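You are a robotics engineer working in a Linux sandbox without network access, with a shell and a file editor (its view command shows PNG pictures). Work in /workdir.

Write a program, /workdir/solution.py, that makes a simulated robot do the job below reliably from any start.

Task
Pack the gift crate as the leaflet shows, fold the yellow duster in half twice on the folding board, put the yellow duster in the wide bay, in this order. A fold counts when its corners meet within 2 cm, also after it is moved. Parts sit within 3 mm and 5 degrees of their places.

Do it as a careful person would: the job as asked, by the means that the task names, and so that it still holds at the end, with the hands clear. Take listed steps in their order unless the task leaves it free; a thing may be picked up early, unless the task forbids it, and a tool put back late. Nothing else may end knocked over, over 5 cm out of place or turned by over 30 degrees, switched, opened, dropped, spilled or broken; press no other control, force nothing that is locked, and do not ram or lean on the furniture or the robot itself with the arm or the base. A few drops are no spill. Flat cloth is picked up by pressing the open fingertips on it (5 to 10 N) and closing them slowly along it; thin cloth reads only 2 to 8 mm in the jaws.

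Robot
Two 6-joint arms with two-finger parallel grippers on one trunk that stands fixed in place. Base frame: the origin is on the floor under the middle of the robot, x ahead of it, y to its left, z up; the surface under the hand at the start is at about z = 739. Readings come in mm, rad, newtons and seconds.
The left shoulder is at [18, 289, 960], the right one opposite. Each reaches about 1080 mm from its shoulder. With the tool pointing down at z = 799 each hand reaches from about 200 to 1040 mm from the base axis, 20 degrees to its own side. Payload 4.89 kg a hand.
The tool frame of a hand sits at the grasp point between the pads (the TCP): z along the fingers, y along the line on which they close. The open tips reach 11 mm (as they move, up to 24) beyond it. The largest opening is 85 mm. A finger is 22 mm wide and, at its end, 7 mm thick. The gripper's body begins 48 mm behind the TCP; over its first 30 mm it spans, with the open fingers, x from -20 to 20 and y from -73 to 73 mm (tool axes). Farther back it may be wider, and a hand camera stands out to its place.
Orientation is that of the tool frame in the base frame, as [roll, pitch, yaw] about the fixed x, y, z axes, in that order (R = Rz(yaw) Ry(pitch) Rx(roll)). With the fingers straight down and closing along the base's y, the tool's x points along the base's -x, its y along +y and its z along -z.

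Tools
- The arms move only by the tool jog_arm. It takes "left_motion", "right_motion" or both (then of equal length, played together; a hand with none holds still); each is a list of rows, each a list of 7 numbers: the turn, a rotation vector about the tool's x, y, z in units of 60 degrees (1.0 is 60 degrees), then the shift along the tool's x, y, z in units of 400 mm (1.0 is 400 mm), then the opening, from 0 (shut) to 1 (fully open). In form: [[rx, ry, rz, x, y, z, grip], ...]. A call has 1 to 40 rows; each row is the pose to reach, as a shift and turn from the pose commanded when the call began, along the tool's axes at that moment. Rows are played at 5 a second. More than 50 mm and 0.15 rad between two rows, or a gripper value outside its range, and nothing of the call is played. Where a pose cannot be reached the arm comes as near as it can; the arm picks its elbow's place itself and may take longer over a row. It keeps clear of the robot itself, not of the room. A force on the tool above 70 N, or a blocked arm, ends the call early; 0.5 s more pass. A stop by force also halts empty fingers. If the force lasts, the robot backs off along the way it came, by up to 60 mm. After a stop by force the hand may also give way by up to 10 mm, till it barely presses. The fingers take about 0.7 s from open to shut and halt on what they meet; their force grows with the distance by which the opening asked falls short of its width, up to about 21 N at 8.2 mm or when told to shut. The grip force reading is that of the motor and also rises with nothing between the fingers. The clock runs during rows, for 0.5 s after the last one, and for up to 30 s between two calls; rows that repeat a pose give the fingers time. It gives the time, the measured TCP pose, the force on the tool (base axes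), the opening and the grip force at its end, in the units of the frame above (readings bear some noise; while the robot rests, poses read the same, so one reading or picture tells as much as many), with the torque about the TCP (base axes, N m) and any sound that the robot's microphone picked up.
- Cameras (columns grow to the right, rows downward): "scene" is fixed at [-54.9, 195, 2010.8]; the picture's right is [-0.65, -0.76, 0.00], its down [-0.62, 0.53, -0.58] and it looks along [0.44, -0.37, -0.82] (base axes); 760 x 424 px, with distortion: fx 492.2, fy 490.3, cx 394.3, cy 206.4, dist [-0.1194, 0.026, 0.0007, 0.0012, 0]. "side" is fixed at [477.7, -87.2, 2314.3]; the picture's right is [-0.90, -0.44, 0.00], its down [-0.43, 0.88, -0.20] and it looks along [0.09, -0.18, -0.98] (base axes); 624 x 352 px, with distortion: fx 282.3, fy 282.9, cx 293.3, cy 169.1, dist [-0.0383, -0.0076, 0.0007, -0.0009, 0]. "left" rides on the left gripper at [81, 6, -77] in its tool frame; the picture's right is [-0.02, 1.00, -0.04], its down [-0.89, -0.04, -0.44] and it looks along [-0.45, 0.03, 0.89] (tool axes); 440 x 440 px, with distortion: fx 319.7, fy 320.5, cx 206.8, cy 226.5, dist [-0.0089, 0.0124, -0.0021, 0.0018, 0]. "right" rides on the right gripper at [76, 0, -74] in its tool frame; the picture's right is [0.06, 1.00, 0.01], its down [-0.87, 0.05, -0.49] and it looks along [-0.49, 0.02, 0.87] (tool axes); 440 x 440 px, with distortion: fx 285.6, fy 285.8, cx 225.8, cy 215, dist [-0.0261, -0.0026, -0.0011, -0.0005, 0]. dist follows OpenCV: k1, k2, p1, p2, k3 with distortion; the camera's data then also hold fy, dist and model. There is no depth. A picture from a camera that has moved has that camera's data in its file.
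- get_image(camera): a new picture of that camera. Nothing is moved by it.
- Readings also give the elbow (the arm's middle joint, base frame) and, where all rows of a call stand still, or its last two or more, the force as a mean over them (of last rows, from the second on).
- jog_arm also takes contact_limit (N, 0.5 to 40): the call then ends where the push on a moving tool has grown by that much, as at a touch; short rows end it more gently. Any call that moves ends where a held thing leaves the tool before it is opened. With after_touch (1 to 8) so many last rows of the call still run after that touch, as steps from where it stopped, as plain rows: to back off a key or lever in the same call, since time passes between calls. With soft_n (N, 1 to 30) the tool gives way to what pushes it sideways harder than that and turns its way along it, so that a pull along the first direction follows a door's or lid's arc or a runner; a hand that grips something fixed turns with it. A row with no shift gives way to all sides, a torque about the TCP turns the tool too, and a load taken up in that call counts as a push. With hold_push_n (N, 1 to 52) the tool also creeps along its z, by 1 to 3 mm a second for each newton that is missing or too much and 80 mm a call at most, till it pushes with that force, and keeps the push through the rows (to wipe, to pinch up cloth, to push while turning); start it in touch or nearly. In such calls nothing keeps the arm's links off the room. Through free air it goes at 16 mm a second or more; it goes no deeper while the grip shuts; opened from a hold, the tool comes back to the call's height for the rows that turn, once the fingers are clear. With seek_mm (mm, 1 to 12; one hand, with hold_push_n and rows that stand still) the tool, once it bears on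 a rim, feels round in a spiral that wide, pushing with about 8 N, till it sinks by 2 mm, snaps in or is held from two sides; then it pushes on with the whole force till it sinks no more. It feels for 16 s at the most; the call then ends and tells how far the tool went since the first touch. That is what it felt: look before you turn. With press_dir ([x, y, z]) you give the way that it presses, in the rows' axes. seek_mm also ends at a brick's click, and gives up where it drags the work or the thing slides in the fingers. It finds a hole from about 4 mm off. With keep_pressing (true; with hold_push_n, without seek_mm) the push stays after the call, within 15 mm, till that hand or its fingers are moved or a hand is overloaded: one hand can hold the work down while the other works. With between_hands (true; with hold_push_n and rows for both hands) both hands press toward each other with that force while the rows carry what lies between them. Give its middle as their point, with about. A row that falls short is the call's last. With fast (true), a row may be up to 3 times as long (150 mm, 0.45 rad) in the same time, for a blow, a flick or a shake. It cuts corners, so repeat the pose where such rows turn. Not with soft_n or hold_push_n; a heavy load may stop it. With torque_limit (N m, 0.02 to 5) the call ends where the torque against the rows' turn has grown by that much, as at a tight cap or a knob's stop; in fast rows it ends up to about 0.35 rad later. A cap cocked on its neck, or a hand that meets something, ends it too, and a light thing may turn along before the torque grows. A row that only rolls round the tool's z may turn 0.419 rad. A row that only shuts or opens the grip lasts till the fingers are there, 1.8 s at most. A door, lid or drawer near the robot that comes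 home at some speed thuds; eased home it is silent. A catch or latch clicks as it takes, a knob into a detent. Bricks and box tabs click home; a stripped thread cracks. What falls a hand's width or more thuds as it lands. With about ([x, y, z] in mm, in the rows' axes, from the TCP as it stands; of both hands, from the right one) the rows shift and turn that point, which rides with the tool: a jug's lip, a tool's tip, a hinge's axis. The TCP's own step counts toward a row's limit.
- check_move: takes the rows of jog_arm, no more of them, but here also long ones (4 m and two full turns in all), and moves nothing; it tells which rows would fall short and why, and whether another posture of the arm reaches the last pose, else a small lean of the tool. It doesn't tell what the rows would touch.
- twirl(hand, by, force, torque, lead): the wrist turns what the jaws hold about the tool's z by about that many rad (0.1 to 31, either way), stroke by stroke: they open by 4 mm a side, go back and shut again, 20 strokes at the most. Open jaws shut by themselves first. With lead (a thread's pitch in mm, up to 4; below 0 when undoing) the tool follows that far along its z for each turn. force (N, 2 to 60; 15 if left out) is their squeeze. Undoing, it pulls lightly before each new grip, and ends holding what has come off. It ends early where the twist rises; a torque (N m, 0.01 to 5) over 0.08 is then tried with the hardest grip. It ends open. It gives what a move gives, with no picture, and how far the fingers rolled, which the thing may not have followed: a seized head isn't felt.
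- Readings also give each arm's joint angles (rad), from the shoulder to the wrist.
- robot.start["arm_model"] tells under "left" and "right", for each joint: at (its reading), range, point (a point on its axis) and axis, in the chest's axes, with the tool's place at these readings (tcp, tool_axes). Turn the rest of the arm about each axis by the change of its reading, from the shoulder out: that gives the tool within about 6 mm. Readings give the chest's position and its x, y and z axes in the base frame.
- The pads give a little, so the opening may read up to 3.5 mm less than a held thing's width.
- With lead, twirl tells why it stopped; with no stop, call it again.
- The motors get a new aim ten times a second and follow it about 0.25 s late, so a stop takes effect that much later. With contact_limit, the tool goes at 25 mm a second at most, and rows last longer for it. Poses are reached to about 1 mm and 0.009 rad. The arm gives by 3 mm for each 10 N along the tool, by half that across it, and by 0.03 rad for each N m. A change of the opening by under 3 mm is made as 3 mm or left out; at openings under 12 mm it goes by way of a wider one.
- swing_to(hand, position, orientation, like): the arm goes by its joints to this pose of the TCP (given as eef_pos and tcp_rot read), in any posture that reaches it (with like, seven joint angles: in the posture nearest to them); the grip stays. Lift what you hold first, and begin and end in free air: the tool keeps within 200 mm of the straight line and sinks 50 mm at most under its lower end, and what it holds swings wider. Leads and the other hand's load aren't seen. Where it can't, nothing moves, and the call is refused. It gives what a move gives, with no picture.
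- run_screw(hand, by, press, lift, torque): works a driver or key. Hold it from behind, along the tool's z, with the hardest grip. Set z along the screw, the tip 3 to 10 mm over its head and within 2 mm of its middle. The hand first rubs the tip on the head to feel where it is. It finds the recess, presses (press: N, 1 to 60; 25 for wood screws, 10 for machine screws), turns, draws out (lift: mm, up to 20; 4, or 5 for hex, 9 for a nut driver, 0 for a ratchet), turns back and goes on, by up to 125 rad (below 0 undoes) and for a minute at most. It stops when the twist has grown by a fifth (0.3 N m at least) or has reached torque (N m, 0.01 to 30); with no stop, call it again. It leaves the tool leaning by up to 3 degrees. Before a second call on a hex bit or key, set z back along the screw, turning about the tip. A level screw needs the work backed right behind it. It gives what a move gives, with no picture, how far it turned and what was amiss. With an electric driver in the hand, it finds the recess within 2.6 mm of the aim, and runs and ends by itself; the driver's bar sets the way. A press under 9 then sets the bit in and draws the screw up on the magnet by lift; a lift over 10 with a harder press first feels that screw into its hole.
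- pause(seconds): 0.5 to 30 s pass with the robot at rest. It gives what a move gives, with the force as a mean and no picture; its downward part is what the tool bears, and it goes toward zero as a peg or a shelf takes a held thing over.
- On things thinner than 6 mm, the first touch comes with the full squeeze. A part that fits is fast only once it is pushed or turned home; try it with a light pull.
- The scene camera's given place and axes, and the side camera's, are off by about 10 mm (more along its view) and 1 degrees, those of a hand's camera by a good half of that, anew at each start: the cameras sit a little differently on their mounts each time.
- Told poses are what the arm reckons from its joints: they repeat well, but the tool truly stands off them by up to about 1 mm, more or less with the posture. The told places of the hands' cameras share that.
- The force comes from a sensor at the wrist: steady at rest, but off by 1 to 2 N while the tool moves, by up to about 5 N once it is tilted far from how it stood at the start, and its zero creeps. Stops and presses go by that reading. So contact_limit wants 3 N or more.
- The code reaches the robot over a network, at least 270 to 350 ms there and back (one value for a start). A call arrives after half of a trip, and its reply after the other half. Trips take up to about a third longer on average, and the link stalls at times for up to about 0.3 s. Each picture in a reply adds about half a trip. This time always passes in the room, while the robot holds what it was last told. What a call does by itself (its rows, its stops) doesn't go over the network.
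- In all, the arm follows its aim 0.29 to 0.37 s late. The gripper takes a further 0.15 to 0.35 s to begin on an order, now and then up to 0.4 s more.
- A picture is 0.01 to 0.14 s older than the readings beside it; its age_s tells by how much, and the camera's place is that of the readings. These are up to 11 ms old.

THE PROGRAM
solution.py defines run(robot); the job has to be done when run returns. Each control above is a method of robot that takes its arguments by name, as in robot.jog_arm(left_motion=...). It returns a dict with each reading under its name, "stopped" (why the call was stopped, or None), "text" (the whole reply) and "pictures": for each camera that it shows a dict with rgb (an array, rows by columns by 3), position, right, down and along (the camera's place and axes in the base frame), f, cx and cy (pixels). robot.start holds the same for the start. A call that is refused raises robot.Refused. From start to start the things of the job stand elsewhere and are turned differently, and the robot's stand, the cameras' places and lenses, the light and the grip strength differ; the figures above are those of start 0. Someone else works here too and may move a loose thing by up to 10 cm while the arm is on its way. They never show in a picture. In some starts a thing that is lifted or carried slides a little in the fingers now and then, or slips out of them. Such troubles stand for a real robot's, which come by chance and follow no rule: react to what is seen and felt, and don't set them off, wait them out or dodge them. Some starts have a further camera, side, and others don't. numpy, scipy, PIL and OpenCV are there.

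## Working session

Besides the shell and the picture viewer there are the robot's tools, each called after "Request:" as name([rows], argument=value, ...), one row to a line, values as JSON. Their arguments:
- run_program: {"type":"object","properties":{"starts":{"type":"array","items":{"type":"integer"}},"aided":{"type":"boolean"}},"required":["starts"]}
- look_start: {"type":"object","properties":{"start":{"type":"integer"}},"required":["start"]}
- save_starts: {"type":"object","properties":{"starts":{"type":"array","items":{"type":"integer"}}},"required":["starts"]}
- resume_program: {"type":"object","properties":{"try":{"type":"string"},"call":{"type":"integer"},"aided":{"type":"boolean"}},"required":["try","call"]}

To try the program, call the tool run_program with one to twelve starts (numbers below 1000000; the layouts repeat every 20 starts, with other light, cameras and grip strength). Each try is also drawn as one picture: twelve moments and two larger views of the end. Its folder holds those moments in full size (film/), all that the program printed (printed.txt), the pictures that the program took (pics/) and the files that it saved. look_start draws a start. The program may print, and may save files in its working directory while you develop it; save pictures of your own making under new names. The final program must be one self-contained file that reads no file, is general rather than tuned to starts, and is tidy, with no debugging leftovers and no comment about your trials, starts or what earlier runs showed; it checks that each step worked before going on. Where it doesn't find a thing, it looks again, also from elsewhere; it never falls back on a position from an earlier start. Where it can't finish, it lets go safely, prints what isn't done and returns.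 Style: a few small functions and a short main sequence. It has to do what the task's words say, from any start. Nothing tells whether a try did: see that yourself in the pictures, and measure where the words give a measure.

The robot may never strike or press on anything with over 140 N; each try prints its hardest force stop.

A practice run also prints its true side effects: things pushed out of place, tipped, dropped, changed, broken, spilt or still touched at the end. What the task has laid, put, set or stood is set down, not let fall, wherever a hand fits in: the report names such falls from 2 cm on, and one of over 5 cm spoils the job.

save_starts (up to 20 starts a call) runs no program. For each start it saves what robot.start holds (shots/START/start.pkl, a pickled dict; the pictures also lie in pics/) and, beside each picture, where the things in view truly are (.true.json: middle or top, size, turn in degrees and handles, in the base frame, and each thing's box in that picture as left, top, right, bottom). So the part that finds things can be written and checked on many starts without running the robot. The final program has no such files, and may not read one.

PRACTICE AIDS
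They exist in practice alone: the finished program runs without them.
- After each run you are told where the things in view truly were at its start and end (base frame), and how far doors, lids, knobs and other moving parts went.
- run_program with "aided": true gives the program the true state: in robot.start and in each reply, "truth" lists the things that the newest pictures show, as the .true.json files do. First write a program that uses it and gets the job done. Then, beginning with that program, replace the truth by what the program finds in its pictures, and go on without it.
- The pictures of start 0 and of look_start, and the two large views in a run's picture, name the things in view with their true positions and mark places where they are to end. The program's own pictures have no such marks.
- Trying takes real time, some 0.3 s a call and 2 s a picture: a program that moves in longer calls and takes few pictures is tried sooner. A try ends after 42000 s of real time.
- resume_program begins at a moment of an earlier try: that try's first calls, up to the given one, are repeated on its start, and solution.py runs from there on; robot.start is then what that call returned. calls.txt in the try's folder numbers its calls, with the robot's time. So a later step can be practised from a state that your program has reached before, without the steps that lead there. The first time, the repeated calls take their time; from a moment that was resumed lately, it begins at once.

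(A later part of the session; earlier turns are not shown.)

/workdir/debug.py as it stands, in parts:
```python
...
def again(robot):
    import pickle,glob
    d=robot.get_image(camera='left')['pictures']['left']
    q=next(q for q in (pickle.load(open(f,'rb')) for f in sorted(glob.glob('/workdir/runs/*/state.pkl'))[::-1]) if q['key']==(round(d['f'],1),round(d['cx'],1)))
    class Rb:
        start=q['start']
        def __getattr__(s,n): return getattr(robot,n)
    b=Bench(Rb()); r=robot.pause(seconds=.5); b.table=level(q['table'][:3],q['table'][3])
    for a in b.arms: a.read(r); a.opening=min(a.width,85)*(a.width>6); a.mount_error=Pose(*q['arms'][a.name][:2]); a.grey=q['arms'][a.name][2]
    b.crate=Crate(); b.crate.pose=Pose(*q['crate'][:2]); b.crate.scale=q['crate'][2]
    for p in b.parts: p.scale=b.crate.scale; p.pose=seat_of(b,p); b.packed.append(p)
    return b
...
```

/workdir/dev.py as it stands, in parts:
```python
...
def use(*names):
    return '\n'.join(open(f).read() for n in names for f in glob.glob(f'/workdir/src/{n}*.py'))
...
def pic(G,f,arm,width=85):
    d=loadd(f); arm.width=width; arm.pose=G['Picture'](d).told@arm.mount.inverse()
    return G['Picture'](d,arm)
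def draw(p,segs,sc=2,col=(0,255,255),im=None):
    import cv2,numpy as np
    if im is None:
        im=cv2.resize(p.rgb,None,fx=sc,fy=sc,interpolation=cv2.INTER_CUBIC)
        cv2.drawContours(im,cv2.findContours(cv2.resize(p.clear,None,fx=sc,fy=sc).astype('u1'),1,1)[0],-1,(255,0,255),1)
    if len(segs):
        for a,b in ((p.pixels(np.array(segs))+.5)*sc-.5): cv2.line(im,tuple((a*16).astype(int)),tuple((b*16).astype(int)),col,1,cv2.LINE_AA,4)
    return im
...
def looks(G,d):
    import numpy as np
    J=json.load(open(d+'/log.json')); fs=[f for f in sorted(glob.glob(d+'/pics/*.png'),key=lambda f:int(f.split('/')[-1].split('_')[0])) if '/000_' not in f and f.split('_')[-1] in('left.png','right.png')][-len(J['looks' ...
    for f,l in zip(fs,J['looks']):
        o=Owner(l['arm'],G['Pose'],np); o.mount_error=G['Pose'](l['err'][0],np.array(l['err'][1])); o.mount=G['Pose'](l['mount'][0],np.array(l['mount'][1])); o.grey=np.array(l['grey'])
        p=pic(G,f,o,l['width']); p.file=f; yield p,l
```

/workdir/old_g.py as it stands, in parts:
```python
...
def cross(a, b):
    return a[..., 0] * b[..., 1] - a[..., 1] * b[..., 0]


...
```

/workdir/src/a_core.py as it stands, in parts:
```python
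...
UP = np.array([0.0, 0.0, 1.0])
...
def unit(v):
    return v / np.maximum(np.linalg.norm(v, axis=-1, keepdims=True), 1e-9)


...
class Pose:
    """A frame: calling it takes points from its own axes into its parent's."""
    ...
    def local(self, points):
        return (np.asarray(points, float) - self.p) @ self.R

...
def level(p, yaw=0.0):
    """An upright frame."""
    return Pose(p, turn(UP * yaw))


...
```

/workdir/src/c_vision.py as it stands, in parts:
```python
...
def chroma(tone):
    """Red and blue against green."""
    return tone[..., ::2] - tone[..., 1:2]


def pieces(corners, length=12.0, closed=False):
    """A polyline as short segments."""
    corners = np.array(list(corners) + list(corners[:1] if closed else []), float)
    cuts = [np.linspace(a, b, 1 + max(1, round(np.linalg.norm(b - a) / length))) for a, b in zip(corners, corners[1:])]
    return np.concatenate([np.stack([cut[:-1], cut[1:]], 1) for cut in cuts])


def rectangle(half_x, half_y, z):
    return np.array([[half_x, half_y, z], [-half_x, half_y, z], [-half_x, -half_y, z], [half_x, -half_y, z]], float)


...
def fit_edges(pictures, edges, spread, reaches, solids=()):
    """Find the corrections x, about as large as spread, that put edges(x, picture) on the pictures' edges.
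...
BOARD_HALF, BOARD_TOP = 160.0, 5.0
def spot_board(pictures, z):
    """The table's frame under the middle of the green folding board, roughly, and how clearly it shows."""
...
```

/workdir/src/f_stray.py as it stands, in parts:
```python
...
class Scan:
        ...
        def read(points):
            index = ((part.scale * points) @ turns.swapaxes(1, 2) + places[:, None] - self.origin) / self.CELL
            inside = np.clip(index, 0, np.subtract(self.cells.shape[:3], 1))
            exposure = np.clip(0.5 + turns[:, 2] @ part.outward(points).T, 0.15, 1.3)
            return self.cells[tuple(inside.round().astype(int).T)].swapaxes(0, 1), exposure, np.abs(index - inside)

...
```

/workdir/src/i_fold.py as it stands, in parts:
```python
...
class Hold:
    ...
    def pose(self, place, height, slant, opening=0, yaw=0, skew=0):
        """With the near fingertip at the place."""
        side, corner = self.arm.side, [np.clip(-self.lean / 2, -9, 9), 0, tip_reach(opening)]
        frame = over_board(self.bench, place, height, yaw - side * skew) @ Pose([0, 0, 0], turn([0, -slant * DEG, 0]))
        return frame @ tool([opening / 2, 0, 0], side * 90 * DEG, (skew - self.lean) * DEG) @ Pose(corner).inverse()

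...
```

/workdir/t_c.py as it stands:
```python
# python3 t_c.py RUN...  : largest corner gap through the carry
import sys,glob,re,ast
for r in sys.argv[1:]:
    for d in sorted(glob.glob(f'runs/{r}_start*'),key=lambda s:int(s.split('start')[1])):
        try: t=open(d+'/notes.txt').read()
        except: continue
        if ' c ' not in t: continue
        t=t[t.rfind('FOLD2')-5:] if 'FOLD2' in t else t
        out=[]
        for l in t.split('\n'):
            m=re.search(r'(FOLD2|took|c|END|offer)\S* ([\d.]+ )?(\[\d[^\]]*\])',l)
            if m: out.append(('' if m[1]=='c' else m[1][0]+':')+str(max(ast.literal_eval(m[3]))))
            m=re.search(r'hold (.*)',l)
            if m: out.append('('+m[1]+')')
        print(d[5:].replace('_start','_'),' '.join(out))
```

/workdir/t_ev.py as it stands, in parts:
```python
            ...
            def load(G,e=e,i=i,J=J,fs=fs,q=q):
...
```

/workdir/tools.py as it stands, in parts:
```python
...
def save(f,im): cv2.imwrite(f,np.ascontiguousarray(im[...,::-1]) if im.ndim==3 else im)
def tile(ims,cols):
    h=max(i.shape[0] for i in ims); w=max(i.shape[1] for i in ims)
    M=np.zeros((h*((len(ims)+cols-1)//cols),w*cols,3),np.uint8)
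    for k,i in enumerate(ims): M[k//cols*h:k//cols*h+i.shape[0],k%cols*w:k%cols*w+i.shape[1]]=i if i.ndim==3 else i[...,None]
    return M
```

```bash
cd /workdir && python3 t_c.py 077; grep -E 'CRASH|FAILED' runs/077*/notes.txt | cut -c10-260; grep -E 'FOLD[12]' runs/077*/notes.txt | sed -E 's/.*start([0-9]+).*(FOLD. \[[^]]*\]).*/\1 \2/' | paste - - ; python3 t_dr.py 077 | tail -8
```

```text
077_140 F:10 (right -69 25 0 56 -29) t:10 10 10 10 11 11 11 11 10 10 21 10 9 9 E:9
077_141 F:15 (right -68 25 0 56 -28) t:15 23 23 24 23 23 23 23 27 34 37 35 32 32 E:33
077_142 F:16 (right -70 15 0 36 52) t:16 16 14 15 16 14 15 15 14 12 14 16 12 10 E:11
077_144 F:16 (right -72 15 0 40 -3) t:21 22 23 25 25 28 25 25 26 35 27 20 22 23 E:21
077_145 F:11 (right -74 25 15 40 33) t:9 9 9 9 10 9 9 10 10 10 12 7 5 5 E:5
077_146 F:21 (right -74 25 15 48 -14) t:16 16 15 15 16 15 14 15 15 23 19 24 21 20 E:17
077_147 F:20 (right -73 25 0 56 -29) t:20 20 19 20 19 19 19 19 20 21 22 20 21 22 E:23
077_148 F:18 (right -70 25 15 40 33) t:18 17 16 18 18 18 18 18 20 30 28 23 22 22 E:22
077_150 F:16 (right -70 15 15 48 -3) t:15 16 15 16 16 16 17 16 16 16 21 15 15 14 E:15
077_151 F:18 (right -70 0 0 48 -12) t:17 18 17 17 18 18 18 19 18 19 18 9 9 9 E:9
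start141/notes.txt:644 FAILED the long divider does not go in
start141/notes.txt:909 FAILED the long divider does not go in
start141/notes.txt:1533 FAILED the short divider is not to be found
start141/notes.txt:1688 FAILED the short divider is not to be found
start141/notes.txt:1913 FAILED the twine spool is not to be found
start141/notes.txt:2216 FAILED the seedling pot is not to be found
start141/notes.txt:2428 FAILED the seedling pot is not to be found
start141/notes.txt:2628 FAILED the wax jar is not to be found
start141/notes.txt:2909 FAILED the name board does not go in
start143/notes.txt:1479 CRASH [('run', 2234), ('fold_duster', 2113), ('second_fold', 2052)] Failed("the duster's edge does not stay in the jaws")
start149/notes.txt:1417 CRASH [('run', 2234), ('put_away', 2087), ('take_packet', 2069)] Failed('the folded duster does not stay in the jaws')
140 FOLD1 [12, 4, 260, 264, 266, 258]	140 FOLD2 [10, 4, 10, 9, 8, 6]
141 FOLD1 [258, 263, 10, 7, 265, 256]	141 FOLD2 [15, 9, 10, 5, 12, 14]
142 FOLD1 [7, 5, 255, 254, 256, 254]	142 FOLD2 [16, 5, 11, 11, 6, 11]
143 FOLD1 [10, 6, 261, 260, 266, 255]	144 FOLD1 [6, 2, 258, 263, 263, 258]
144 FOLD2 [16, 5, 9, 13, 9, 6]	145 FOLD1 [4, 3, 246, 248, 247, 248]
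145 FOLD2 [5, 4, 11, 5, 9, 7]	146 FOLD1 [13, 5, 259, 260, 261, 258]
146 FOLD2 [21, 4, 19, 7, 2, 15]	147 FOLD1 [18, 5, 260, 262, 257, 266]
147 FOLD2 [20, 4, 14, 4, 7, 18]	148 FOLD1 [262, 260, 11, 20, 266, 256]
148 FOLD2 [18, 5, 9, 9, 12, 13]	149 FOLD1 [10, 15, 261, 263, 266, 258]
149 FOLD2 [13, 15, 14, 13, 2, 20]	150 FOLD1 [262, 256, 6, 9, 259, 259]
150 FOLD2 [7, 16, 7, 14, 3, 10]	151 FOLD1 [4, 5, 259, 258, 260, 257]
151 FOLD2 [4, 6, 18, 11, 17, 12]	
    077_149 0 [  2.  10.  24.  28.  29. -15.   1.   3.  15.]
fold 2 11 cols: drift .2 .5 .8 1 end | err xyz | top-far0
 mean [-1.82 -1.82 -1.77  1.14  1.09  1.41 -0.18  2.95  2.77]
 sd   [2.33 2.29 2.18 2.87 2.83 6.39 5.64 1.9  7.14]
  side 0 [ 1.41 -0.18  2.95  2.77] [6.39 5.64 1.9  7.14]
  pred from 1 [0.83 2.6 ] res 2.1
  pred from 2 [0.87 2.63] res 2.1
    077_151 0 [ 0.   0.   0.   0.5  0.  14.  -7.   2.  14. ]
```

```bash
cd /workdir && sed -n '1,/FAILED/p' runs/077_start141/notes.txt | cut -c1-190 | head -60
```

```text
79 spot long divider 0.43
79 spot long divider 0.42
79 spot short divider 0.46
79 spot short divider 0.27
79 spot twine spool 0.69
79 spot feed bottle 0.85
79 spot oil bottle 0.73
79 spot seedling pot 0.92
79 spot seedling pot 0.91
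79 spot wax jar 0.65
79 spot name board 0.47
79 slots [ 0.01 -0.03]
102 slots [0.03 0.17]
102 PLAN long divider right 0
107 confirm 0.53 0.73 [ 0.4 -0.5 -0. ] (-3.0 -0.1 -2.8 y-0 t0)
107 confirm 0.54 0.77 [-8.8 -0.1 -0. ] (5.8 -0.1 -2.7 y-0 t0)
117 grip None 5.1 (6.0 0.1 -3.3 y-0 t0)
122 crate 0.58 [ 0.7 -1.4 -0.1] (-8.7 -2.5 -2.4 y0 t0)
122 held 5.1 (5.8 0.1 -3.2 y0 t0)
124 crate 0.43 [-0.2  0.3 -0.4] (-8.5 -2.8 -2.0 y0 t0)
124 held 5.1 (5.5 -0.1 -3.6 y-0 t0)
137   load 1.5 [ 3.4  -2.09]
137 down 42.0
148   load -1.2 [ 2.   -0.76]
150 BLOCKED (5.0 0.2 -1.1 y-1 t15)
173 PLAN long divider right 0
178 confirm 0.58 0.61 [ 0.6 -0.6 -0. ] (3.9 0.2 -1.8 y0 t0)
178 confirm 0.58 0.35 [ 8.   0.1 -0. ] (-4.1 0.1 -1.7 y0 t0)
187 grip None 5.1 (-3.8 0.0 -1.4 y-0 t0)
194 crate 0.54 [ 3.   0.6 -0.1] (-8.6 -2.1 -1.9 y-0 t0)
194 held 5.1 (-2.8 -0.1 -2.0 y0 t0)
196 crate 0.52 [ 0.2  0.2 -0.2] (-8.8 -2.3 -1.7 y-0 t0)
196 held 5.1 (-3.2 0.6 -2.3 y0 t0)
209   load 2.0 [6.2  2.81]
209 down 42.5
220   load -0.2 [1.4  2.48]
221 BLOCKED (-2.7 0.3 -0.8 y0 t3)
244 PLAN long divider right 0
249 confirm 0.57 0.90 [-8.3  0.5 -0. ] (4.4 0.2 -1.4 y0 t0)
249 confirm 0.56 0.84 [ 0.1 -0.1 -0. ] (4.3 0.3 -1.4 y0 t0)
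258 grip None 5.1 (3.7 0.6 -2.2 y-1 t0)
265 crate 0.62 [2.9 0.2 0.1] (-8.7 -3.1 -1.8 y0 t0)
265 held 5.1 (5.0 -0.3 -1.8 y-0 t0)
268 crate 0.56 [ 0.  -0.2 -0.1] (-8.7 -2.9 -1.7 y0 t0)
268 held 5.1 (4.1 0.1 -1.9 y0 t0)
280   load 1.6 [ 2.1  -3.12]
280 down 42.0
291   load -1.5 [ 2.2  -3.04]
291 down 38.9
302   load -1.0 [ 0.8  -1.03]
304 BLOCKED (3.5 -0.4 0.5 y0 t16)
327 PLAN long divider right 0
332 confirm 0.59 0.78 [ 0.4 -0.4 -0. ] (4.0 0.1 -1.4 y0 t0)
332 confirm 0.59 0.76 [-0.1 -0.  -0. ] (4.1 0.1 -1.4 y0 t0)
341 grip None 5.1 (4.2 -0.1 -1.2 y-0 t0)
349 crate 0.64 [0.2 0.2 0.1] (-8.9 -3.1 -1.8 y0 t0)
349 held 5.1 (4.7 0.1 -1.7 y0 t0)
351 crate 0.49 [-0.3 -0.  -0.1] (-8.6 -3.1 -1.7 y0 t0)
351 held 5.1 (4.2 0.1 -1.7 y-0 t0)
363   load 0.6 [ 2.5  -2.66]
```

```bash
cd /workdir; cat src/b_calib.py; sed -n '/^def take_stock/,/^def /p' src/f_pack.py; cat dev.py; ls t_*.py | tr '\n' ' '
```

```text
# ---------------------------------------------------------------- hand-eye calibration

def features(picture):
    grey = cv2.cvtColor(picture.rgb, cv2.COLOR_RGB2GRAY)
    grey = np.uint8(255 * (grey / 255) ** 0.7)
    sift = cv2.SIFT_create(1500, 3, 0.008, 8, 1.6, True)
    points, marks = sift.detectAndCompute(grey, None)
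    return picture.sights([p.pt for p in points]), np.sqrt(marks / marks.sum(1, keepdims=True))


def ray_gap(origin_a, ray_a, origin_b, ray_b):
    """How far two rays pass each other, and how far along each of them."""
    normal = np.cross(ray_a, ray_b)
    square = np.maximum((normal ** 2).sum(-1), 1e-9)
    between = origin_b - origin_a
    return ((between * normal).sum(-1) / np.sqrt(square),
            (np.cross(between, ray_b) * normal).sum(-1) / square,
            (np.cross(between, ray_a) * normal).sum(-1) / square)


def matched_sights(a, b, found):
    (sights_a, marks_a), (sights_b, marks_b) = found[a], found[b]
    alike = marks_a @ marks_b.T
    i = np.arange(len(alike))
    j = alike.argmax(1)
    second = np.partition(alike, -2, axis=1)[:, -2]
    gap, far_a, far_b = ray_gap(a.pose.p, sights_a @ a.pose.R.T, b.pose.p, sights_b[j] @ b.pose.R.T)
    good = (alike.argmax(0)[j] == i) & (1 - alike[i, j] < 0.75 * (1 - second)) & (np.abs(gap) < 25)
    good &= (np.minimum(far_a, far_b) > 160) & (np.maximum(far_a, far_b) < 800)
    return sights_a[good], sights_b[j[good]], np.hypot(far_a, far_b)[good]


def calibrate(arms, pictures):
    """Correct the cameras' mounts so that lines of sight to the same features meet."""
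    found = {picture: features(picture) for picture in pictures}
    pairs = [(a, b, *matched_sights(a, b, found)) for a, b in itertools.combinations(pictures, 2)
             if np.linalg.norm(a.told.p - b.told.p) > 60]
    pairs = [pair for pair in pairs if len(pair[2]) >= 8]

    def gaps(x):
        for arm, error in zip(arms, x.reshape(-1, 6)):
            arm.mount_error = Pose(error[:3], turn(error[3:] / 500))
        poses = {picture: picture.pose for picture in pictures}
        return np.concatenate([ray_gap(poses[a].p, sa @ poses[a].R.T, poses[b].p, sb @ poses[b].R.T)[0] * 400 / far
                               for a, b, sa, sb, far in pairs] + [x / 10])

    x = np.zeros(6 * len(arms))
    for spread in (5, 2, 0.7):
        x = least_squares(gaps, x, loss="cauchy", f_scale=spread, max_nfev=25).x
    return np.abs(gaps(x))
def take_stock(bench):
    """Look all round, set the cameras right and find the crate and its parts."""
    pictures, around, rack = find_table(bench), {}, []
    bench.park(bench.right)
    for arm in bench.arms:
        around[arm] = circle_crate(bench, arm)
        pictures += around[arm] + bench.views(arm, LEAFLET_AREA, [(260, -arm.side * 20, 45)])
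        rack += bench.views(arm, RACK_AREA, [(260, 0, 35), (260, -arm.side * 45, 20), (300, 0, 5)])
    goods = view_goods(bench, 0)
    calibrate(bench.arms, pictures + rack + goods)
    bench.table = fit_board(pictures[:9], bench.table)
    for arm in bench.arms:
        arm.grey = table_grey(around[arm], bench.table)
    bench.crate = find_crate(bench, around[bench.left] + around[bench.right])
    bench.rack.pose, bench.rack.scale = bench.table @ level([*RACK_AREA[:2], 0]), bench.crate.scale
    for part in bench.parts:
        part.scale = bench.crate.scale
        spot_part(bench, part, rack if isinstance(part, Slat) else goods)
    for part in bench.parts:
        if part.pose and part.one_way:
            face_right_way(bench, part, rack, (AS_IS, END_FOR_END))


def view_goods(bench, turned):
import glob,json,pickle,sys,time
from tools import loadd,save,tile,get,grid
def use(*names):
    return '\n'.join(open(f).read() for n in names for f in glob.glob(f'/workdir/src/{n}*.py'))
class Owner:
    load=[]
    def __init__(s,name,Pose,np): s.name=name; s.mount_error=Pose(np.zeros(3))
def surveys():
    return {int(d.split('start')[1].split('/')[0]):d.rsplit('/',1)[0] for d in sorted(glob.glob('/workdir/runs/*/survey.json'))}
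def survey(s,G,calibrated=True):
    import numpy as np,os
    d=surveys()[s]; J=json.load(open(d+'/survey.json'))
    class Rb: start=pickle.load(open(f'/workdir/shots/{s}/start.pkl','rb'))
    arms={n:G['Arm'](Rb,n) for n in('left','right')}
    fs=[f for f in sorted(glob.glob(d+'/pics/*.png')) if '/000_' not in f]; pics=[]
    for f,tag in zip(fs,J['log']):
        n=f.split('_')[-1][:-4]; p=pic(G,f,arms[n]); p.tag=tag; p.arm=n; p.file=f; pics.append(p)
    c=f'/workdir/cal/{s}.pkl'
    if calibrated and os.path.exists(c):
        for n,(p,R) in pickle.load(open(c,'rb')).items(): arms[n].mount_error=G['Pose'](p,R)
    T=J['truth']; b=get(T,'folding')[0]
    return arms,pics,T,G['level'](np.add(b['top'],[0,0,-5]),np.radians(b['yaw']+90))
def pic(G,f,arm,width=85):
    d=loadd(f); arm.width=width; arm.pose=G['Picture'](d).told@arm.mount.inverse()
    return G['Picture'](d,arm)
def draw(p,segs,sc=2,col=(0,255,255),im=None):
    import cv2,numpy as np
    if im is None:
        im=cv2.resize(p.rgb,None,fx=sc,fy=sc,interpolation=cv2.INTER_CUBIC)
        cv2.drawContours(im,cv2.findContours(cv2.resize(p.clear,None,fx=sc,fy=sc).astype('u1'),1,1)[0],-1,(255,0,255),1)
    if len(segs):
        for a,b in ((p.pixels(np.array(segs))+.5)*sc-.5): cv2.line(im,tuple((a*16).astype(int)),tuple((b*16).astype(int)),col,1,cv2.LINE_AA,4)
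    return im
def clothim(G,p,table,c=None,marks=(),half=200,txt=''):
    import cv2,numpy as np
    t,ok=p.sample(table(G['sheet'](np.arange(half,-half,-1),np.arange(half,-half,-1),8))); im=np.exp(t)-12; im=np.uint8(np.clip(im*235/np.percentile(im[...,0],98),0,255))
    f=lambda q:(int(half-q[1]),int(half-q[0]))
    if c is not None:
        cv2.polylines(im,[np.array([f(q) for q in c.outline])],True,(0,255,255))
        for q in c.corners: cv2.circle(im,f(q),6,(0,0,255),2)
    for k,q in enumerate(marks): cv2.circle(im,f(q),3,(255,0,0),-1); cv2.putText(im,str(k),(f(q)[0]+5,f(q)[1]),0,.5,(255,0,0))
    cv2.putText(im,txt,(2,16),0,.6,(255,255,255),2)
    return im
def looks(G,d):
    import numpy as np
    J=json.load(open(d+'/log.json')); fs=[f for f in sorted(glob.glob(d+'/pics/*.png'),key=lambda f:int(f.split('/')[-1].split('_')[0])) if '/000_' not in f and f.split('_')[-1] in('left.png','right.png')][-len(J['looks']):]
    for f,l in zip(fs,J['looks']):
        o=Owner(l['arm'],G['Pose'],np); o.mount_error=G['Pose'](l['err'][0],np.array(l['err'][1])); o.mount=G['Pose'](l['mount'][0],np.array(l['mount'][1])); o.grey=np.array(l['grey'])
        p=pic(G,f,o,l['width']); p.file=f; yield p,l
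t_bases.py t_bias.py t_by.py t_c.py t_cal.py t_cloth.py t_col.py t_dec.py t_dec2.py t_dec3.py t_dec4.py t_dec5.py t_dr.py t_dy.py t_e2.py t_e3.py t_e4.py t_e5.py t_e6.py t_e7.py t_edge.py t_ev.py t_f1.py t_f2.py t_f3.py t_face.py t_fall.py t_find.py t_fitb.py t_flat.py t_front.py t_g.py t_hand.py t_heaps.py t_hue.py t_last.py t_lay.py t_m.py t_ov.py t_pick.py t_pin.py t_plan.py t_pot.py t_quick.py t_rack.py t_reach.py t_scan.py t_sel.py t_side.py t_sl.py t_slip.py t_snap.py t_stock.py t_t73.py t_tk.py t_tr.py t_true.py t_up.py t_up2.py t_vol.py t_x.py t_y.py 
```

```bash
cd /workdir && python3 - <<'E'
import json,glob,numpy as np
from scipy.spatial.transform import Rotation as R
np.set_printoptions(precision=2,suppress=True,linewidth=200)
for d in sorted(glob.glob('runs/077_start*')):
    L=json.load(open(d+'/log.json'))['looks']; o=[]
    for a in('left','right'):
        l=[l for l in L if l['arm']==a][-1]; o+=[np.array(l['err'][0]).round(1),np.degrees(R.from_matrix(l['err'][1]).as_rotvec()),sum(x['arm']==a and 'circle_crate' in x['by'] for x in L[:30])]
    print(d[-3:],*o)
E
for s in 140 142 143 144 145 146 147 148 149 150 151; do grep -m1 ' crate ' runs/077_start$s/notes.txt; done
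```

```text
140 [-5.7 -0.3 10. ] [-0.2  -0.17 -0.03] 7 [ 0.6  0.  -8. ] [-1.07 -0.2  -0.67] 7
141 [-1.1 -0.  -8.2] [-0.04  0.2   0.08] 7 [ 2.6 -5.8 -1.9] [-0.12  0.6   0.27] 7
142 [ 0.4  3.4 -5.4] [0.22 0.03 0.38] 7 [ 6.9  5.5 -9.1] [-0.03  0.25 -0.18] 7
143 [ 0.8  5.6 -3.3] [0.17 0.55 0.01] 7 [ 2.8 -0.1 -2.7] [ 0.04 -0.07 -0.14] 7
144 [-1.3  5.7 -2.2] [-0.26  0.57  0.47] 7 [ 9.4 -0.8  7.6] [-0.58 -0.42  0.04] 7
145 [-0.6 -2.1 10.4] [-0.17 -0.13  0.29] 7 [-0.9  2.4 -1.2] [ 0.04  0.37 -0.01] 7
146 [-2.8  1.5  6.1] [ 0.02 -0.32 -0.62] 7 [-0.9  7.2 -8.6] [ 0.22 -0.33 -0.08] 7
147 [ -0.2  -6.1 -10.9] [ 0.01  0.44 -0.05] 7 [ 3.1  3.7 -8.5] [ 0.03 -0.66 -0.3 ] 7
148 [-1.9  3.4 -9.9] [ 0.71  0.17 -0.2 ] 7 [-4.4  3.7 -5.5] [0.02 0.37 0.12] 6
149 [-4.8 -5.1  8.6] [-0.09  0.01  0.14] 7 [ 4.2 -2.8 -3.5] [ 0.37  0.39 -0.09] 6
150 [1.1 3.2 2.4] [ 0.28  0.2  -0.26] 7 [ 1.6 -3.8  2.9] [-0.45  0.13  0.07] 7
151 [-6.4 -3.7 -5.3] [-0.17  0.54  0.21] 7 [-2.3  4.1  7.3] [ 0.35 -0.08 -0.15] 7
127 crate 0.95 [0.7 0.2 0.1] (-1.1 0.2 -0.2 y0 t0)
136 crate 0.95 [ 0.2  0.3 -0.2] (-0.0 0.5 0.3 y0 t0)
124 crate 0.93 [0.6 0.3 0.1] (0.3 0.7 0.6 y-0 t0)
122 crate 0.97 [0.3 0.6 0.1] (-1.0 0.4 -0.6 y-0 t0)
126 crate 0.93 [ 0.3  0.6 -0.2] (0.4 -0.4 1.1 y-0 t0)
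122 crate 0.91 [ 0.  -0.1  0.1] (-0.3 -1.0 0.0 y-0 t0)
121 crate 0.96 [ 0.3 -0.4  0.1] (0.1 -0.1 -0.0 y-0 t0)
129 crate 0.98 [ 0.5 -0.4 -0.2] (-0.2 0.3 0.3 y-0 t0)
128 crate 0.92 [ 0.4 -0.5 -0. ] (-0.6 0.7 -0.2 y0 t0)
135 crate 0.99 [ 0.1 -0.2 -0.2] (-0.2 0.1 0.9 y-0 t0)
120 crate 0.96 [0.1 0.7 0.1] (0.2 -0.5 0.2 y0 t0)
```

```bash
cd /workdir && python3 - <<'E'
import json,glob,pickle,numpy as np
for d in sorted(glob.glob('runs/077_start*')):
    L=json.load(open(d+'/log.json'))['looks']; q=pickle.load(open(d+'/state.pkl','rb'))
    T=[t for l in L[:12] for t in l['truth']]; c=[t for t in T if 'crate' in t['name']][0]; b=[t for t in T if 'folding' in t['name']][0]
    print(d[-3:],round(q['crate'][2],3),round(c['size'][0]/176,3),(np.array(q['table'][:3])+[0,0,5]-b['top']).round(1))
E
cat src/c_vision.py; sed -n '/^def find_crate/,/^def /p' src/*.py;  sed -n '/^def fit_board/,/^def /p' src/*.py; sed -n '/^def spot_board/,/^def /p' src/*.py
```

```text
140 0.996 1.0 [ 0.6  1.3 -0.1]
141 0.987 1.045 [ -5.2 -11.6  13.6]
142 0.971 0.972 [ 2.   0.7 -0.3]
143 0.948 0.949 [-0.3 -0.4 -1.2]
144 1.024 1.028 [ 0.4 -1.4  0.1]
145 1.057 1.057 [0.8 1.3 1. ]
146 1.094 1.097 [ 0.5  2.1 -0.3]
147 1.026 1.028 [-0.7  0.9 -0.5]
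148 1.1 1.102 [ 0.6  0.2 -0.3]
149 0.997 1.0 [-0.2  0.5  0.7]
150 1.079 1.08 [ 0.3  1.6 -0. ]
151 1.076 1.08 [4.  0.7 3.9]


# ---------------------------------------------------------------- edges

def chroma(tone):
    """Red and blue against green."""
    return tone[..., ::2] - tone[..., 1:2]


def pieces(corners, length=12.0, closed=False):
    """A polyline as short segments."""
    corners = np.array(list(corners) + list(corners[:1] if closed else []), float)
    cuts = [np.linspace(a, b, 1 + max(1, round(np.linalg.norm(b - a) / length))) for a, b in zip(corners, corners[1:])]
    return np.concatenate([np.stack([cut[:-1], cut[1:]], 1) for cut in cuts])


def rectangle(half_x, half_y, z):
    return np.array([[half_x, half_y, z], [-half_x, half_y, z], [-half_x, -half_y, z], [half_x, -half_y, z]], float)


def nearest_edges(picture, segments, reach):
    """Per segment: the edge point seen beside it, the image normal, its strength, and whether it is in view."""
    ends = picture.pixels(segments)
    middle, along = ends.mean(1), ends[:, 1] - ends[:, 0]
    normal = unit(along[:, ::-1] * [1, -1])
    across = np.arange(-reach - 1, reach + 1.25, 0.5)
    grid = (middle[:, None, None] + np.linspace(-0.35, 0.35, 5)[:, None, None] * along[:, None, None]
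            + across[:, None] * normal[:, None, None])
    tone, clear = picture.at(grid.reshape(len(ends), -1, 2))
    profile = np.exp(tone).reshape(len(ends), 5, -1, 3).mean(1)
    slope = np.linalg.norm((profile[:, 2:] - profile[:, :-2]) / profile.mean(1, keepdims=True), axis=-1)
    before, here, after = slope[:, :-2], slope[:, 1:-1], slope[:, 2:]
    peaks = here * (here >= before) * (here > after)
    best = np.arange(len(ends)), (np.sqrt(peaks) * np.exp(-0.7 * (across[2:-2] / reach) ** 2)).argmax(1)
    shift = across[2:-2][best[1]] + 0.25 * np.clip((after - before) / (2 * here - before - after + 1e-9), -1, 1)[best]
    return middle + shift[:, None] * normal, normal, peaks[best], clear.all(1)


def fit_edges(pictures, edges, spread, reaches, solids=()):
    """Find the corrections x, about as large as spread, that put edges(x, picture) on the pictures' edges.

    Returns x and, for each of its directions, the share of the visible segments telling of it that found an edge.
    """
    x = np.zeros(len(spread))
    for reach in reaches:
        found = []
        for picture in pictures:
            segments = edges(x, picture)
            point, normal, strength, seen = nearest_edges(picture, segments, reach)
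            for solid in solids:
                seen &= ~solid.hides(edges(0 * x, picture).mean(1), picture.pose.p)
            found.append((picture, seen, point[seen], normal[seen], strength[seen]))
        weight = np.clip((np.concatenate([f[-1] for f in found]) - 0.02) / 0.06, 0, 1)

        def misses(x):
            return np.concatenate([((picture.pixels(edges(x, picture)[seen]).mean(1) - point) * normal).sum(1)
                                   for picture, seen, point, normal, _ in found])

        for _ in range(3):
            miss = misses(x)
            slopes = np.column_stack([(misses(x + step) - miss) * 100 for step in np.diag(spread) / 100])
            trust = weight / (1 + (miss / (0.3 * reach)) ** 2)
            x = x - spread * np.linalg.solve(slopes.T * trust @ slopes + np.eye(len(x)),
                                             slopes.T @ (trust * miss) + x / spread)
    return x, (weight * (np.abs(misses(x)) < 1.3)) @ slopes ** 2 / ((slopes ** 2).sum(0) + 2)


# ---------------------------------------------------------------- the table

BOARD_HALF, BOARD_TOP = 160.0, 5.0


def spot_board(pictures, z):
    """The table's frame under the middle of the green folding board, roughly, and how clearly it shows."""
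    best = (0.0, None)
    for yaw in np.arange(-30, 31, 2) * DEG:
        frame = level([550, 250, z + BOARD_TOP], yaw)
        points = frame(sheet(np.arange(-480, 480, 4), np.arange(-680, 680, 4)))
        score = np.zeros((4,) + points.shape[:2])
        for picture in pictures:
            tone, clear = picture.sample(points)
            green = np.where(clear, -chroma(tone)[..., 0], np.nan)
            for k, (axis, sign) in enumerate(itertools.product((0, 1), (1, -1))):
                step = np.roll(green, 38 * sign, axis) - np.roll(green, 42 * sign, axis)
                step = ndimage.uniform_filter1d(np.clip(np.nan_to_num(step) / 0.15, -1, 1), 80, 1 - axis)
                score[k] = np.maximum(score[k], step)
        cell = np.unravel_index(score.mean(0).argmax(), score.shape[1:])
        if score.mean(0)[cell] > best[0]:
            best = score.mean(0)[cell], level(points[cell] - BOARD_TOP * UP, yaw)
    return best[1], best[0]


def fit_board(pictures, table):
    outline = pieces(rectangle(BOARD_HALF, BOARD_HALF, BOARD_TOP), 16, closed=True)
    outward = np.cross(unit(outline[:, 1] - outline[:, 0]), UP)

    def edges(x, picture):
        facing = outward @ table.local(picture.pose.p) > BOARD_HALF
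        return (table @ level(x[:3], x[3]))(outline - BOARD_TOP * UP * facing[:, None, None])

    x, _ = fit_edges(pictures, edges, [10, 10, 10, 0.05], (8, 5, 3, 2))
    return table @ level(x[:3], x[3])


def table_grey(pictures, table):
    """The colour of the bare table beside the board, as these pictures show it."""
    points = table(sheet(np.arange(170, 200, 4), np.arange(-400, 150, 4)))
    return np.median(np.vstack([tone[clear] for tone, clear in (p.sample(points) for p in pictures)]), axis=0)
def find_crate(bench, pictures):
    crate = Crate()
    area, yaws, scales = bench.table @ level([-10, -285, 0]), np.arange(-24, 25, 1.5), np.arange(0.9, 1.15, 0.02)
    crate.spot(pictures[::2], area, (120, 110), yaws, scales, cell=2)
    scales = crate.scale + np.arange(-0.02, 0.021, 0.008)
    if crate.spot(pictures[1::2], crate.pose, (8, 8), np.arange(-1.5, 2, 0.5), scales) < CLEAR_MATCH:
        raise Failed("the crate is not to be seen")
    crate.fit(pictures, lift=3, growth=0.02)
    return crate


def spot_part(bench, part, pictures):
def fit_board(pictures, table):
    outline = pieces(rectangle(BOARD_HALF, BOARD_HALF, BOARD_TOP), 16, closed=True)
    outward = np.cross(unit(outline[:, 1] - outline[:, 0]), UP)

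    def edges(x, picture):
        facing = outward @ table.local(picture.pose.p) > BOARD_HALF
        return (table @ level(x[:3], x[3]))(outline - BOARD_TOP * UP * facing[:, None, None])

    x, _ = fit_edges(pictures, edges, [10, 10, 10, 0.05], (8, 5, 3, 2))
    return table @ level(x[:3], x[3])


def table_grey(pictures, table):
def spot_board(pictures, z):
    """The table's frame under the middle of the green folding board, roughly, and how clearly it shows."""
    best = (0.0, None)
    for yaw in np.arange(-30, 31, 2) * DEG:
        frame = level([550, 250, z + BOARD_TOP], yaw)
        points = frame(sheet(np.arange(-480, 480, 4), np.arange(-680, 680, 4)))
        score = np.zeros((4,) + points.shape[:2])
        for picture in pictures:
            tone, clear = picture.sample(points)
            green = np.where(clear, -chroma(tone)[..., 0], np.nan)
            for k, (axis, sign) in enumerate(itertools.product((0, 1), (1, -1))):
                step = np.roll(green, 38 * sign, axis) - np.roll(green, 42 * sign, axis)
                step = ndimage.uniform_filter1d(np.clip(np.nan_to_num(step) / 0.15, -1, 1), 80, 1 - axis)
                score[k] = np.maximum(score[k], step)
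        cell = np.unravel_index(score.mean(0).argmax(), score.shape[1:])
        if score.mean(0)[cell] > best[0]:
            best = score.mean(0)[cell], level(points[cell] - BOARD_TOP * UP, yaw)
    return best[1], best[0]


def fit_board(pictures, table):
```

```bash
cd /workdir && cat > t_tb.py <<'E'
from dev import *
exec(use('a_','b_','c_'))
import itertools
d=glob.glob('runs/'+sys.argv[1])[0]
A=list(itertools.islice(looks(globals(),d),40)); q=pickle.load(open(d+'/state.pkl','rb'))
for p,l in A: p.owner.mount_error=Pose(*q['arms'][l['arm']][:2])
b=[t for p,l in A for t in l['truth'] if 'folding' in t['name']][0]; TT=level(np.add(b['top'],[0,0,-5]),np.radians(b['yaw']+90))
print(b)
for p,l in A[:3]+A[-1:]: print(l['by'][:3],l['table'] and (np.array(l['table'][:3])-TT.p).round(1))
T=level(q['table'][:3],q['table'][3]); o=pieces(rectangle(160,160,5),16,closed=True)
ims=[draw(p,TT(o),1,(255,0,0),draw(p,T(o),1)) for p,l in A[:8]]
save('v/a.png',cv2.resize(tile(ims,4),None,fx=.75,fy=.75,interpolation=cv2.INTER_AREA))
E
python3 t_tb.py 077_start141
```

```text
{'name': 'folding board', 'top': [681.0, 175.0, 737.0], 'size': [320.0, 320.0], 'yaw': -96.0}
['find_table', 'take_stock', 'run'] None
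['view', 'views', 'circle_crate'] [ -0.2 -12.    9.7]
['view', 'views', 'circle_crate'] [ -0.2 -12.    9.7]
['bring_over', 'transfer', 'pack'] [ -5.2 -11.6  13.6]
```

View /workdir/v/a.png

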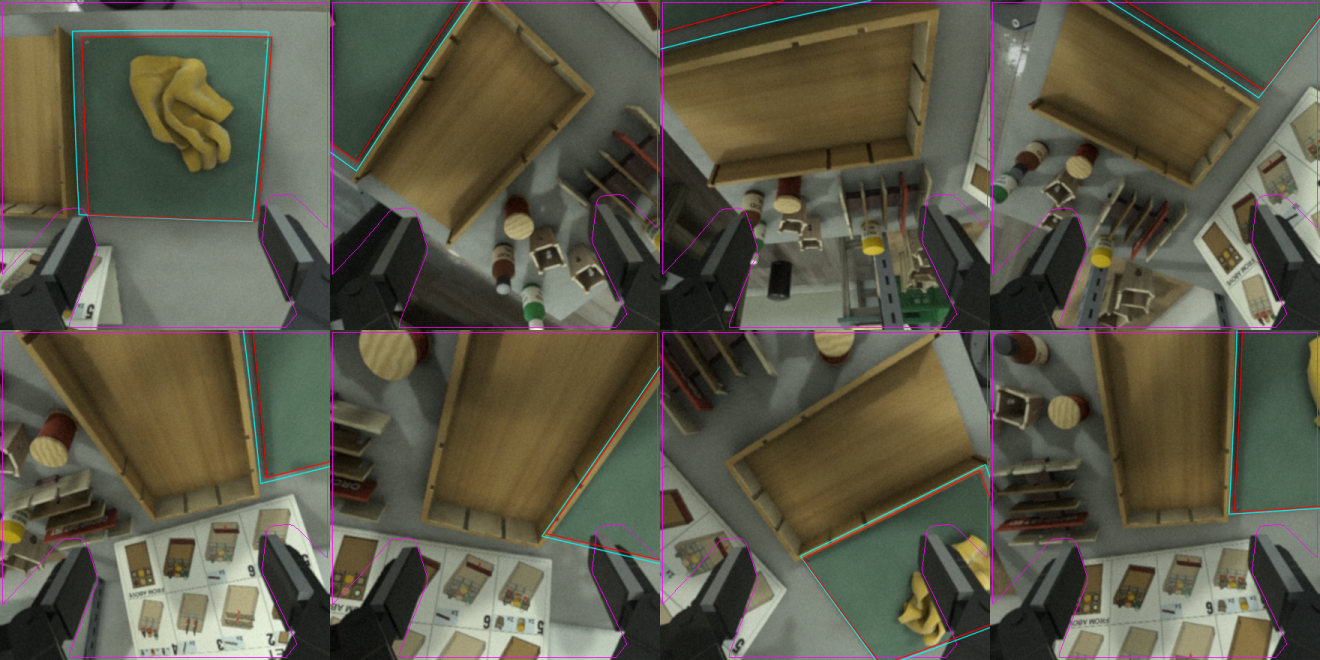

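```bash
cd /workdir && nproc && cat > t_tb2.py <<'E'
from dev import *
exec(use('a_','b_','c_'))
import itertools,multiprocessing as mp
def fit3(pictures, table, reaches=(8,5,3,2)):
    outline = pieces(np.roll(rectangle(BOARD_HALF, BOARD_HALF, BOARD_TOP), 1, 0), 16)
    outline = outline[outline[:, :, 1].min(1) > 20 - BOARD_HALF]
    outward = np.cross(unit(outline[:, 1] - outline[:, 0]), UP)
    def edges(x, picture):
        facing = outward @ table.local(picture.pose.p) > BOARD_HALF
        return (table @ level(x[:3], x[3]))(outline - BOARD_TOP * UP * facing[:, None, None])
    x, s = fit_edges(pictures, edges, [10, 10, 10, 0.05], reaches)
    return table @ level(x[:3], x[3]), s.min()
def one(d):
    cv2.setNumThreads(1)
    try: A=list(itertools.islice(looks(globals(),d),8))
    except Exception as e: return
    if 'find_table' not in A[0][1]['by']: return
    q=pickle.load(open(d+'/state.pkl','rb'))
    b=[t for p,l in A for t in l['truth'] if 'folding' in t['name']][0]; TT=level(np.add(b['top'],[0,0,-5]),np.radians(b['yaw']+90))
    o=A[0][0].owner; p0=pic(globals(),d+'/pics/000_left.png',o)
    P=[p0]+[p for p,l in A]; n=1+sum('find_table' in l['by'] for p,l in A)
    for p in P: p.owner.mount_error=Pose([0,0,0])
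    t0,_=spot_board(P[n-1:n],740); t1,s1=fit3(P[:n],t0,(12,8,5,3,2))
    for p in P: p.owner.mount_error=Pose(*q['arms']['left'][:2])
    t2,s2=fit3(P,t1)
    return d[5:],b['size'][0],TT.local(q['table'][:3]),TT.local(t1.p),TT.local(t2.p),round(s1,2),round(s2,2)
D={}
for f in sorted(glob.glob('runs/*/state.pkl')): D.setdefault(f.split('start')[1],[]).append(f[:-10])
with mp.Pool(4) as P: R=[r for r in P.map(one,[v[-1] for v in D.values()]) if r]
np.set_printoptions(precision=1,suppress=True,linewidth=200)
print(len(R),set(r[1] for r in R))
for k in(2,3,4): E=np.array([r[k] for r in R]); print(np.median(E,0),E.std(0),np.abs(E).max(0))
for r in R:
    if max(np.abs(r[2]).max(),np.abs(r[4]).max())>2: print(*r)
print(min(r[5] for r in R),min(r[6] for r in R))
E
time python3 t_tb2.py
```

```text
2
82 {320.0}
[ 0.5  0.4 -0.1] [1.1 1.7 1.8] [ 4.  12.1 13.6]
[-1.   1.4 -0.8] [5.1 4.3 5. ] [14.4 11.7 13.4]
[ 0.5  0.3 -0.2] [1.1 1.7 1.5] [6.8 7.5 6.9]
046_start43 320.0 [2.3 0.5 2.9] [8.2 3.6 7.7] [2.5 2.8 4.8] 0.37 0.37
075_start6 320.0 [ 1.   2.3 -1.6] [1.8 5.8 1.3] [ 0.9  2.2 -2.1] 0.6 0.26
074_start8 320.0 [ 1.2  1.1 -0. ] [9.7 1.2 8.3] [ 2.2 -1.1  2.3] 0.89 0.63
070_start17 320.0 [1.2 2.1 1. ] [ 7.3  9.3 -3.3] [1.1 7.5 0.2] 0.46 0.39
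070_start19 320.0 [ 2.3  1.4 -0.2] [ 1.3  4.2 -3. ] [ 2.2  0.9 -1.2] 0.66 0.7
072_start36 320.0 [ 0.3  0.8 -0.3] [-1.7 11.3  2.6] [ 0.1  6.3 -1.1] 0.32 0.36
073_start51 320.0 [ 2.1  1.6 -2.5] [14.4  2.2 -6.2] [ 6.8  4.4 -6.9] 0.98 0.26
073_start52 320.0 [3.1 0.3 3.5] [ 3.8  3.5 -1.3] [3.3 1.1 4.4] 0.49 0.43
076_start123 320.0 [-2.8  2.6  2.3] [-0.8  5.1  5.2] [-0.9  7.3 -2.5] 0.63 0.49
076_start130 320.0 [0.3 2.2 0.5] [-11.4   5.4   7. ] [0.3 0.2 0.4] 0.66 0.91
076_start131 320.0 [ 0.3  2.1 -0.3] [3.2 5.2 4.7] [ 0.3  2.  -0.5] 1.0 0.98
077_start140 320.0 [ 0.4  1.4 -0.1] [-4.6 10.1  6.4] [ 0.4  2.9 -0.5] 0.57 0.57
077_start141 320.0 [ -4.  -12.1  13.6] [ 2.5 -0.7 -7. ] [ 0.6  0.9 -0.1] 0.86 0.82
077_start142 320.0 [ 2.1  0.3 -0.3] [ 1.  -1.9 -5.9] [ 2.  -0.6 -0.5] 0.87 0.86
077_start145 320.0 [1.  1.1 1. ] [-0.1  4.2 11.9] [2.3 1.3 4.4] 0.59 0.44
077_start146 320.0 [ 0.2  2.1 -0.3] [-3.8  7.1  4.5] [ 0.2  6.1 -0.7] 0.89 0.56
077_start151 320.0 [3.8 1.5 3.9] [6.3 5.2 3.2] [3.4 3.6 6. ] 0.46 0.4
0.32 0.26
real	0m14.823s
user	0m25.857s
sys	0m2.785s
```

```bash
cd /workdir && python3 - <<'E'
s=open('t_tb2.py').read()
a=s.index('def fit3'); b=s.index('def one')
s=s[:a]+'''import copy
def green(p):
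    g=copy.copy(p); g.tone=np.clip(-chroma(cv2.GaussianBlur(p.tone,(0,0),1)-p.owner.grey)[...,[0,0,0]],0.02,0.3).astype(np.float32); return g
def fit3(pictures, table, reaches=(8,5,3,2),drop=BOARD_TOP):
    outline = pieces(rectangle(BOARD_HALF, BOARD_HALF, BOARD_TOP), 16, closed=True)
    outward = np.cross(unit(outline[:, 1] - outline[:, 0]), UP)
    def edges(x, picture):
        facing = outward @ table.local(picture.pose.p) > BOARD_HALF
        return (table @ level(x[:3], x[3]))(outline - drop * UP * facing[:, None, None])
    x, s = fit_edges(pictures, edges, [10, 10, 10, 0.05], reaches)
    return table @ level(x[:3], x[3]), s.min()
'''+s[b:]
s=s.replace("; t1,s1=fit3(P[:n],t0,(12,8,5,3,2))","").replace("    t2,s2=fit3(P,t1)","    for p in P: p.owner.grey=q['arms']['left'][2]\n    t1,s1=fit3([green(p) for p in P],t0,(16,10,6,4,3)); t2,s2=fit3(P,t1,(2,2))")
s=s.replace("max(np.abs(r[2]).max(),np.abs(r[4]).max())>2","max(np.abs(r[3]).max(),np.abs(r[4]).max())>2.5")
open('t_tb2.py','w').write(s)
E
python3 t_tb2.py
```

```text
82 {320.0}
[ 0.5  0.4 -0.1] [1.1 1.7 1.8] [ 4.  12.1 13.6]
[ 0.1  0.3 -1.3] [0.7 0.6 0.6] [2.  1.6 3.2]
[ 0.4  0.1 -0.3] [0.7 0.7 0.6] [2.2 1.9 1.9]
073_start51 320.0 [ 2.1  1.6 -2.5] [ 0.9  0.4 -3.2] [ 1.2  1.1 -1.7] 0.72 0.73
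0.52 0.61
```

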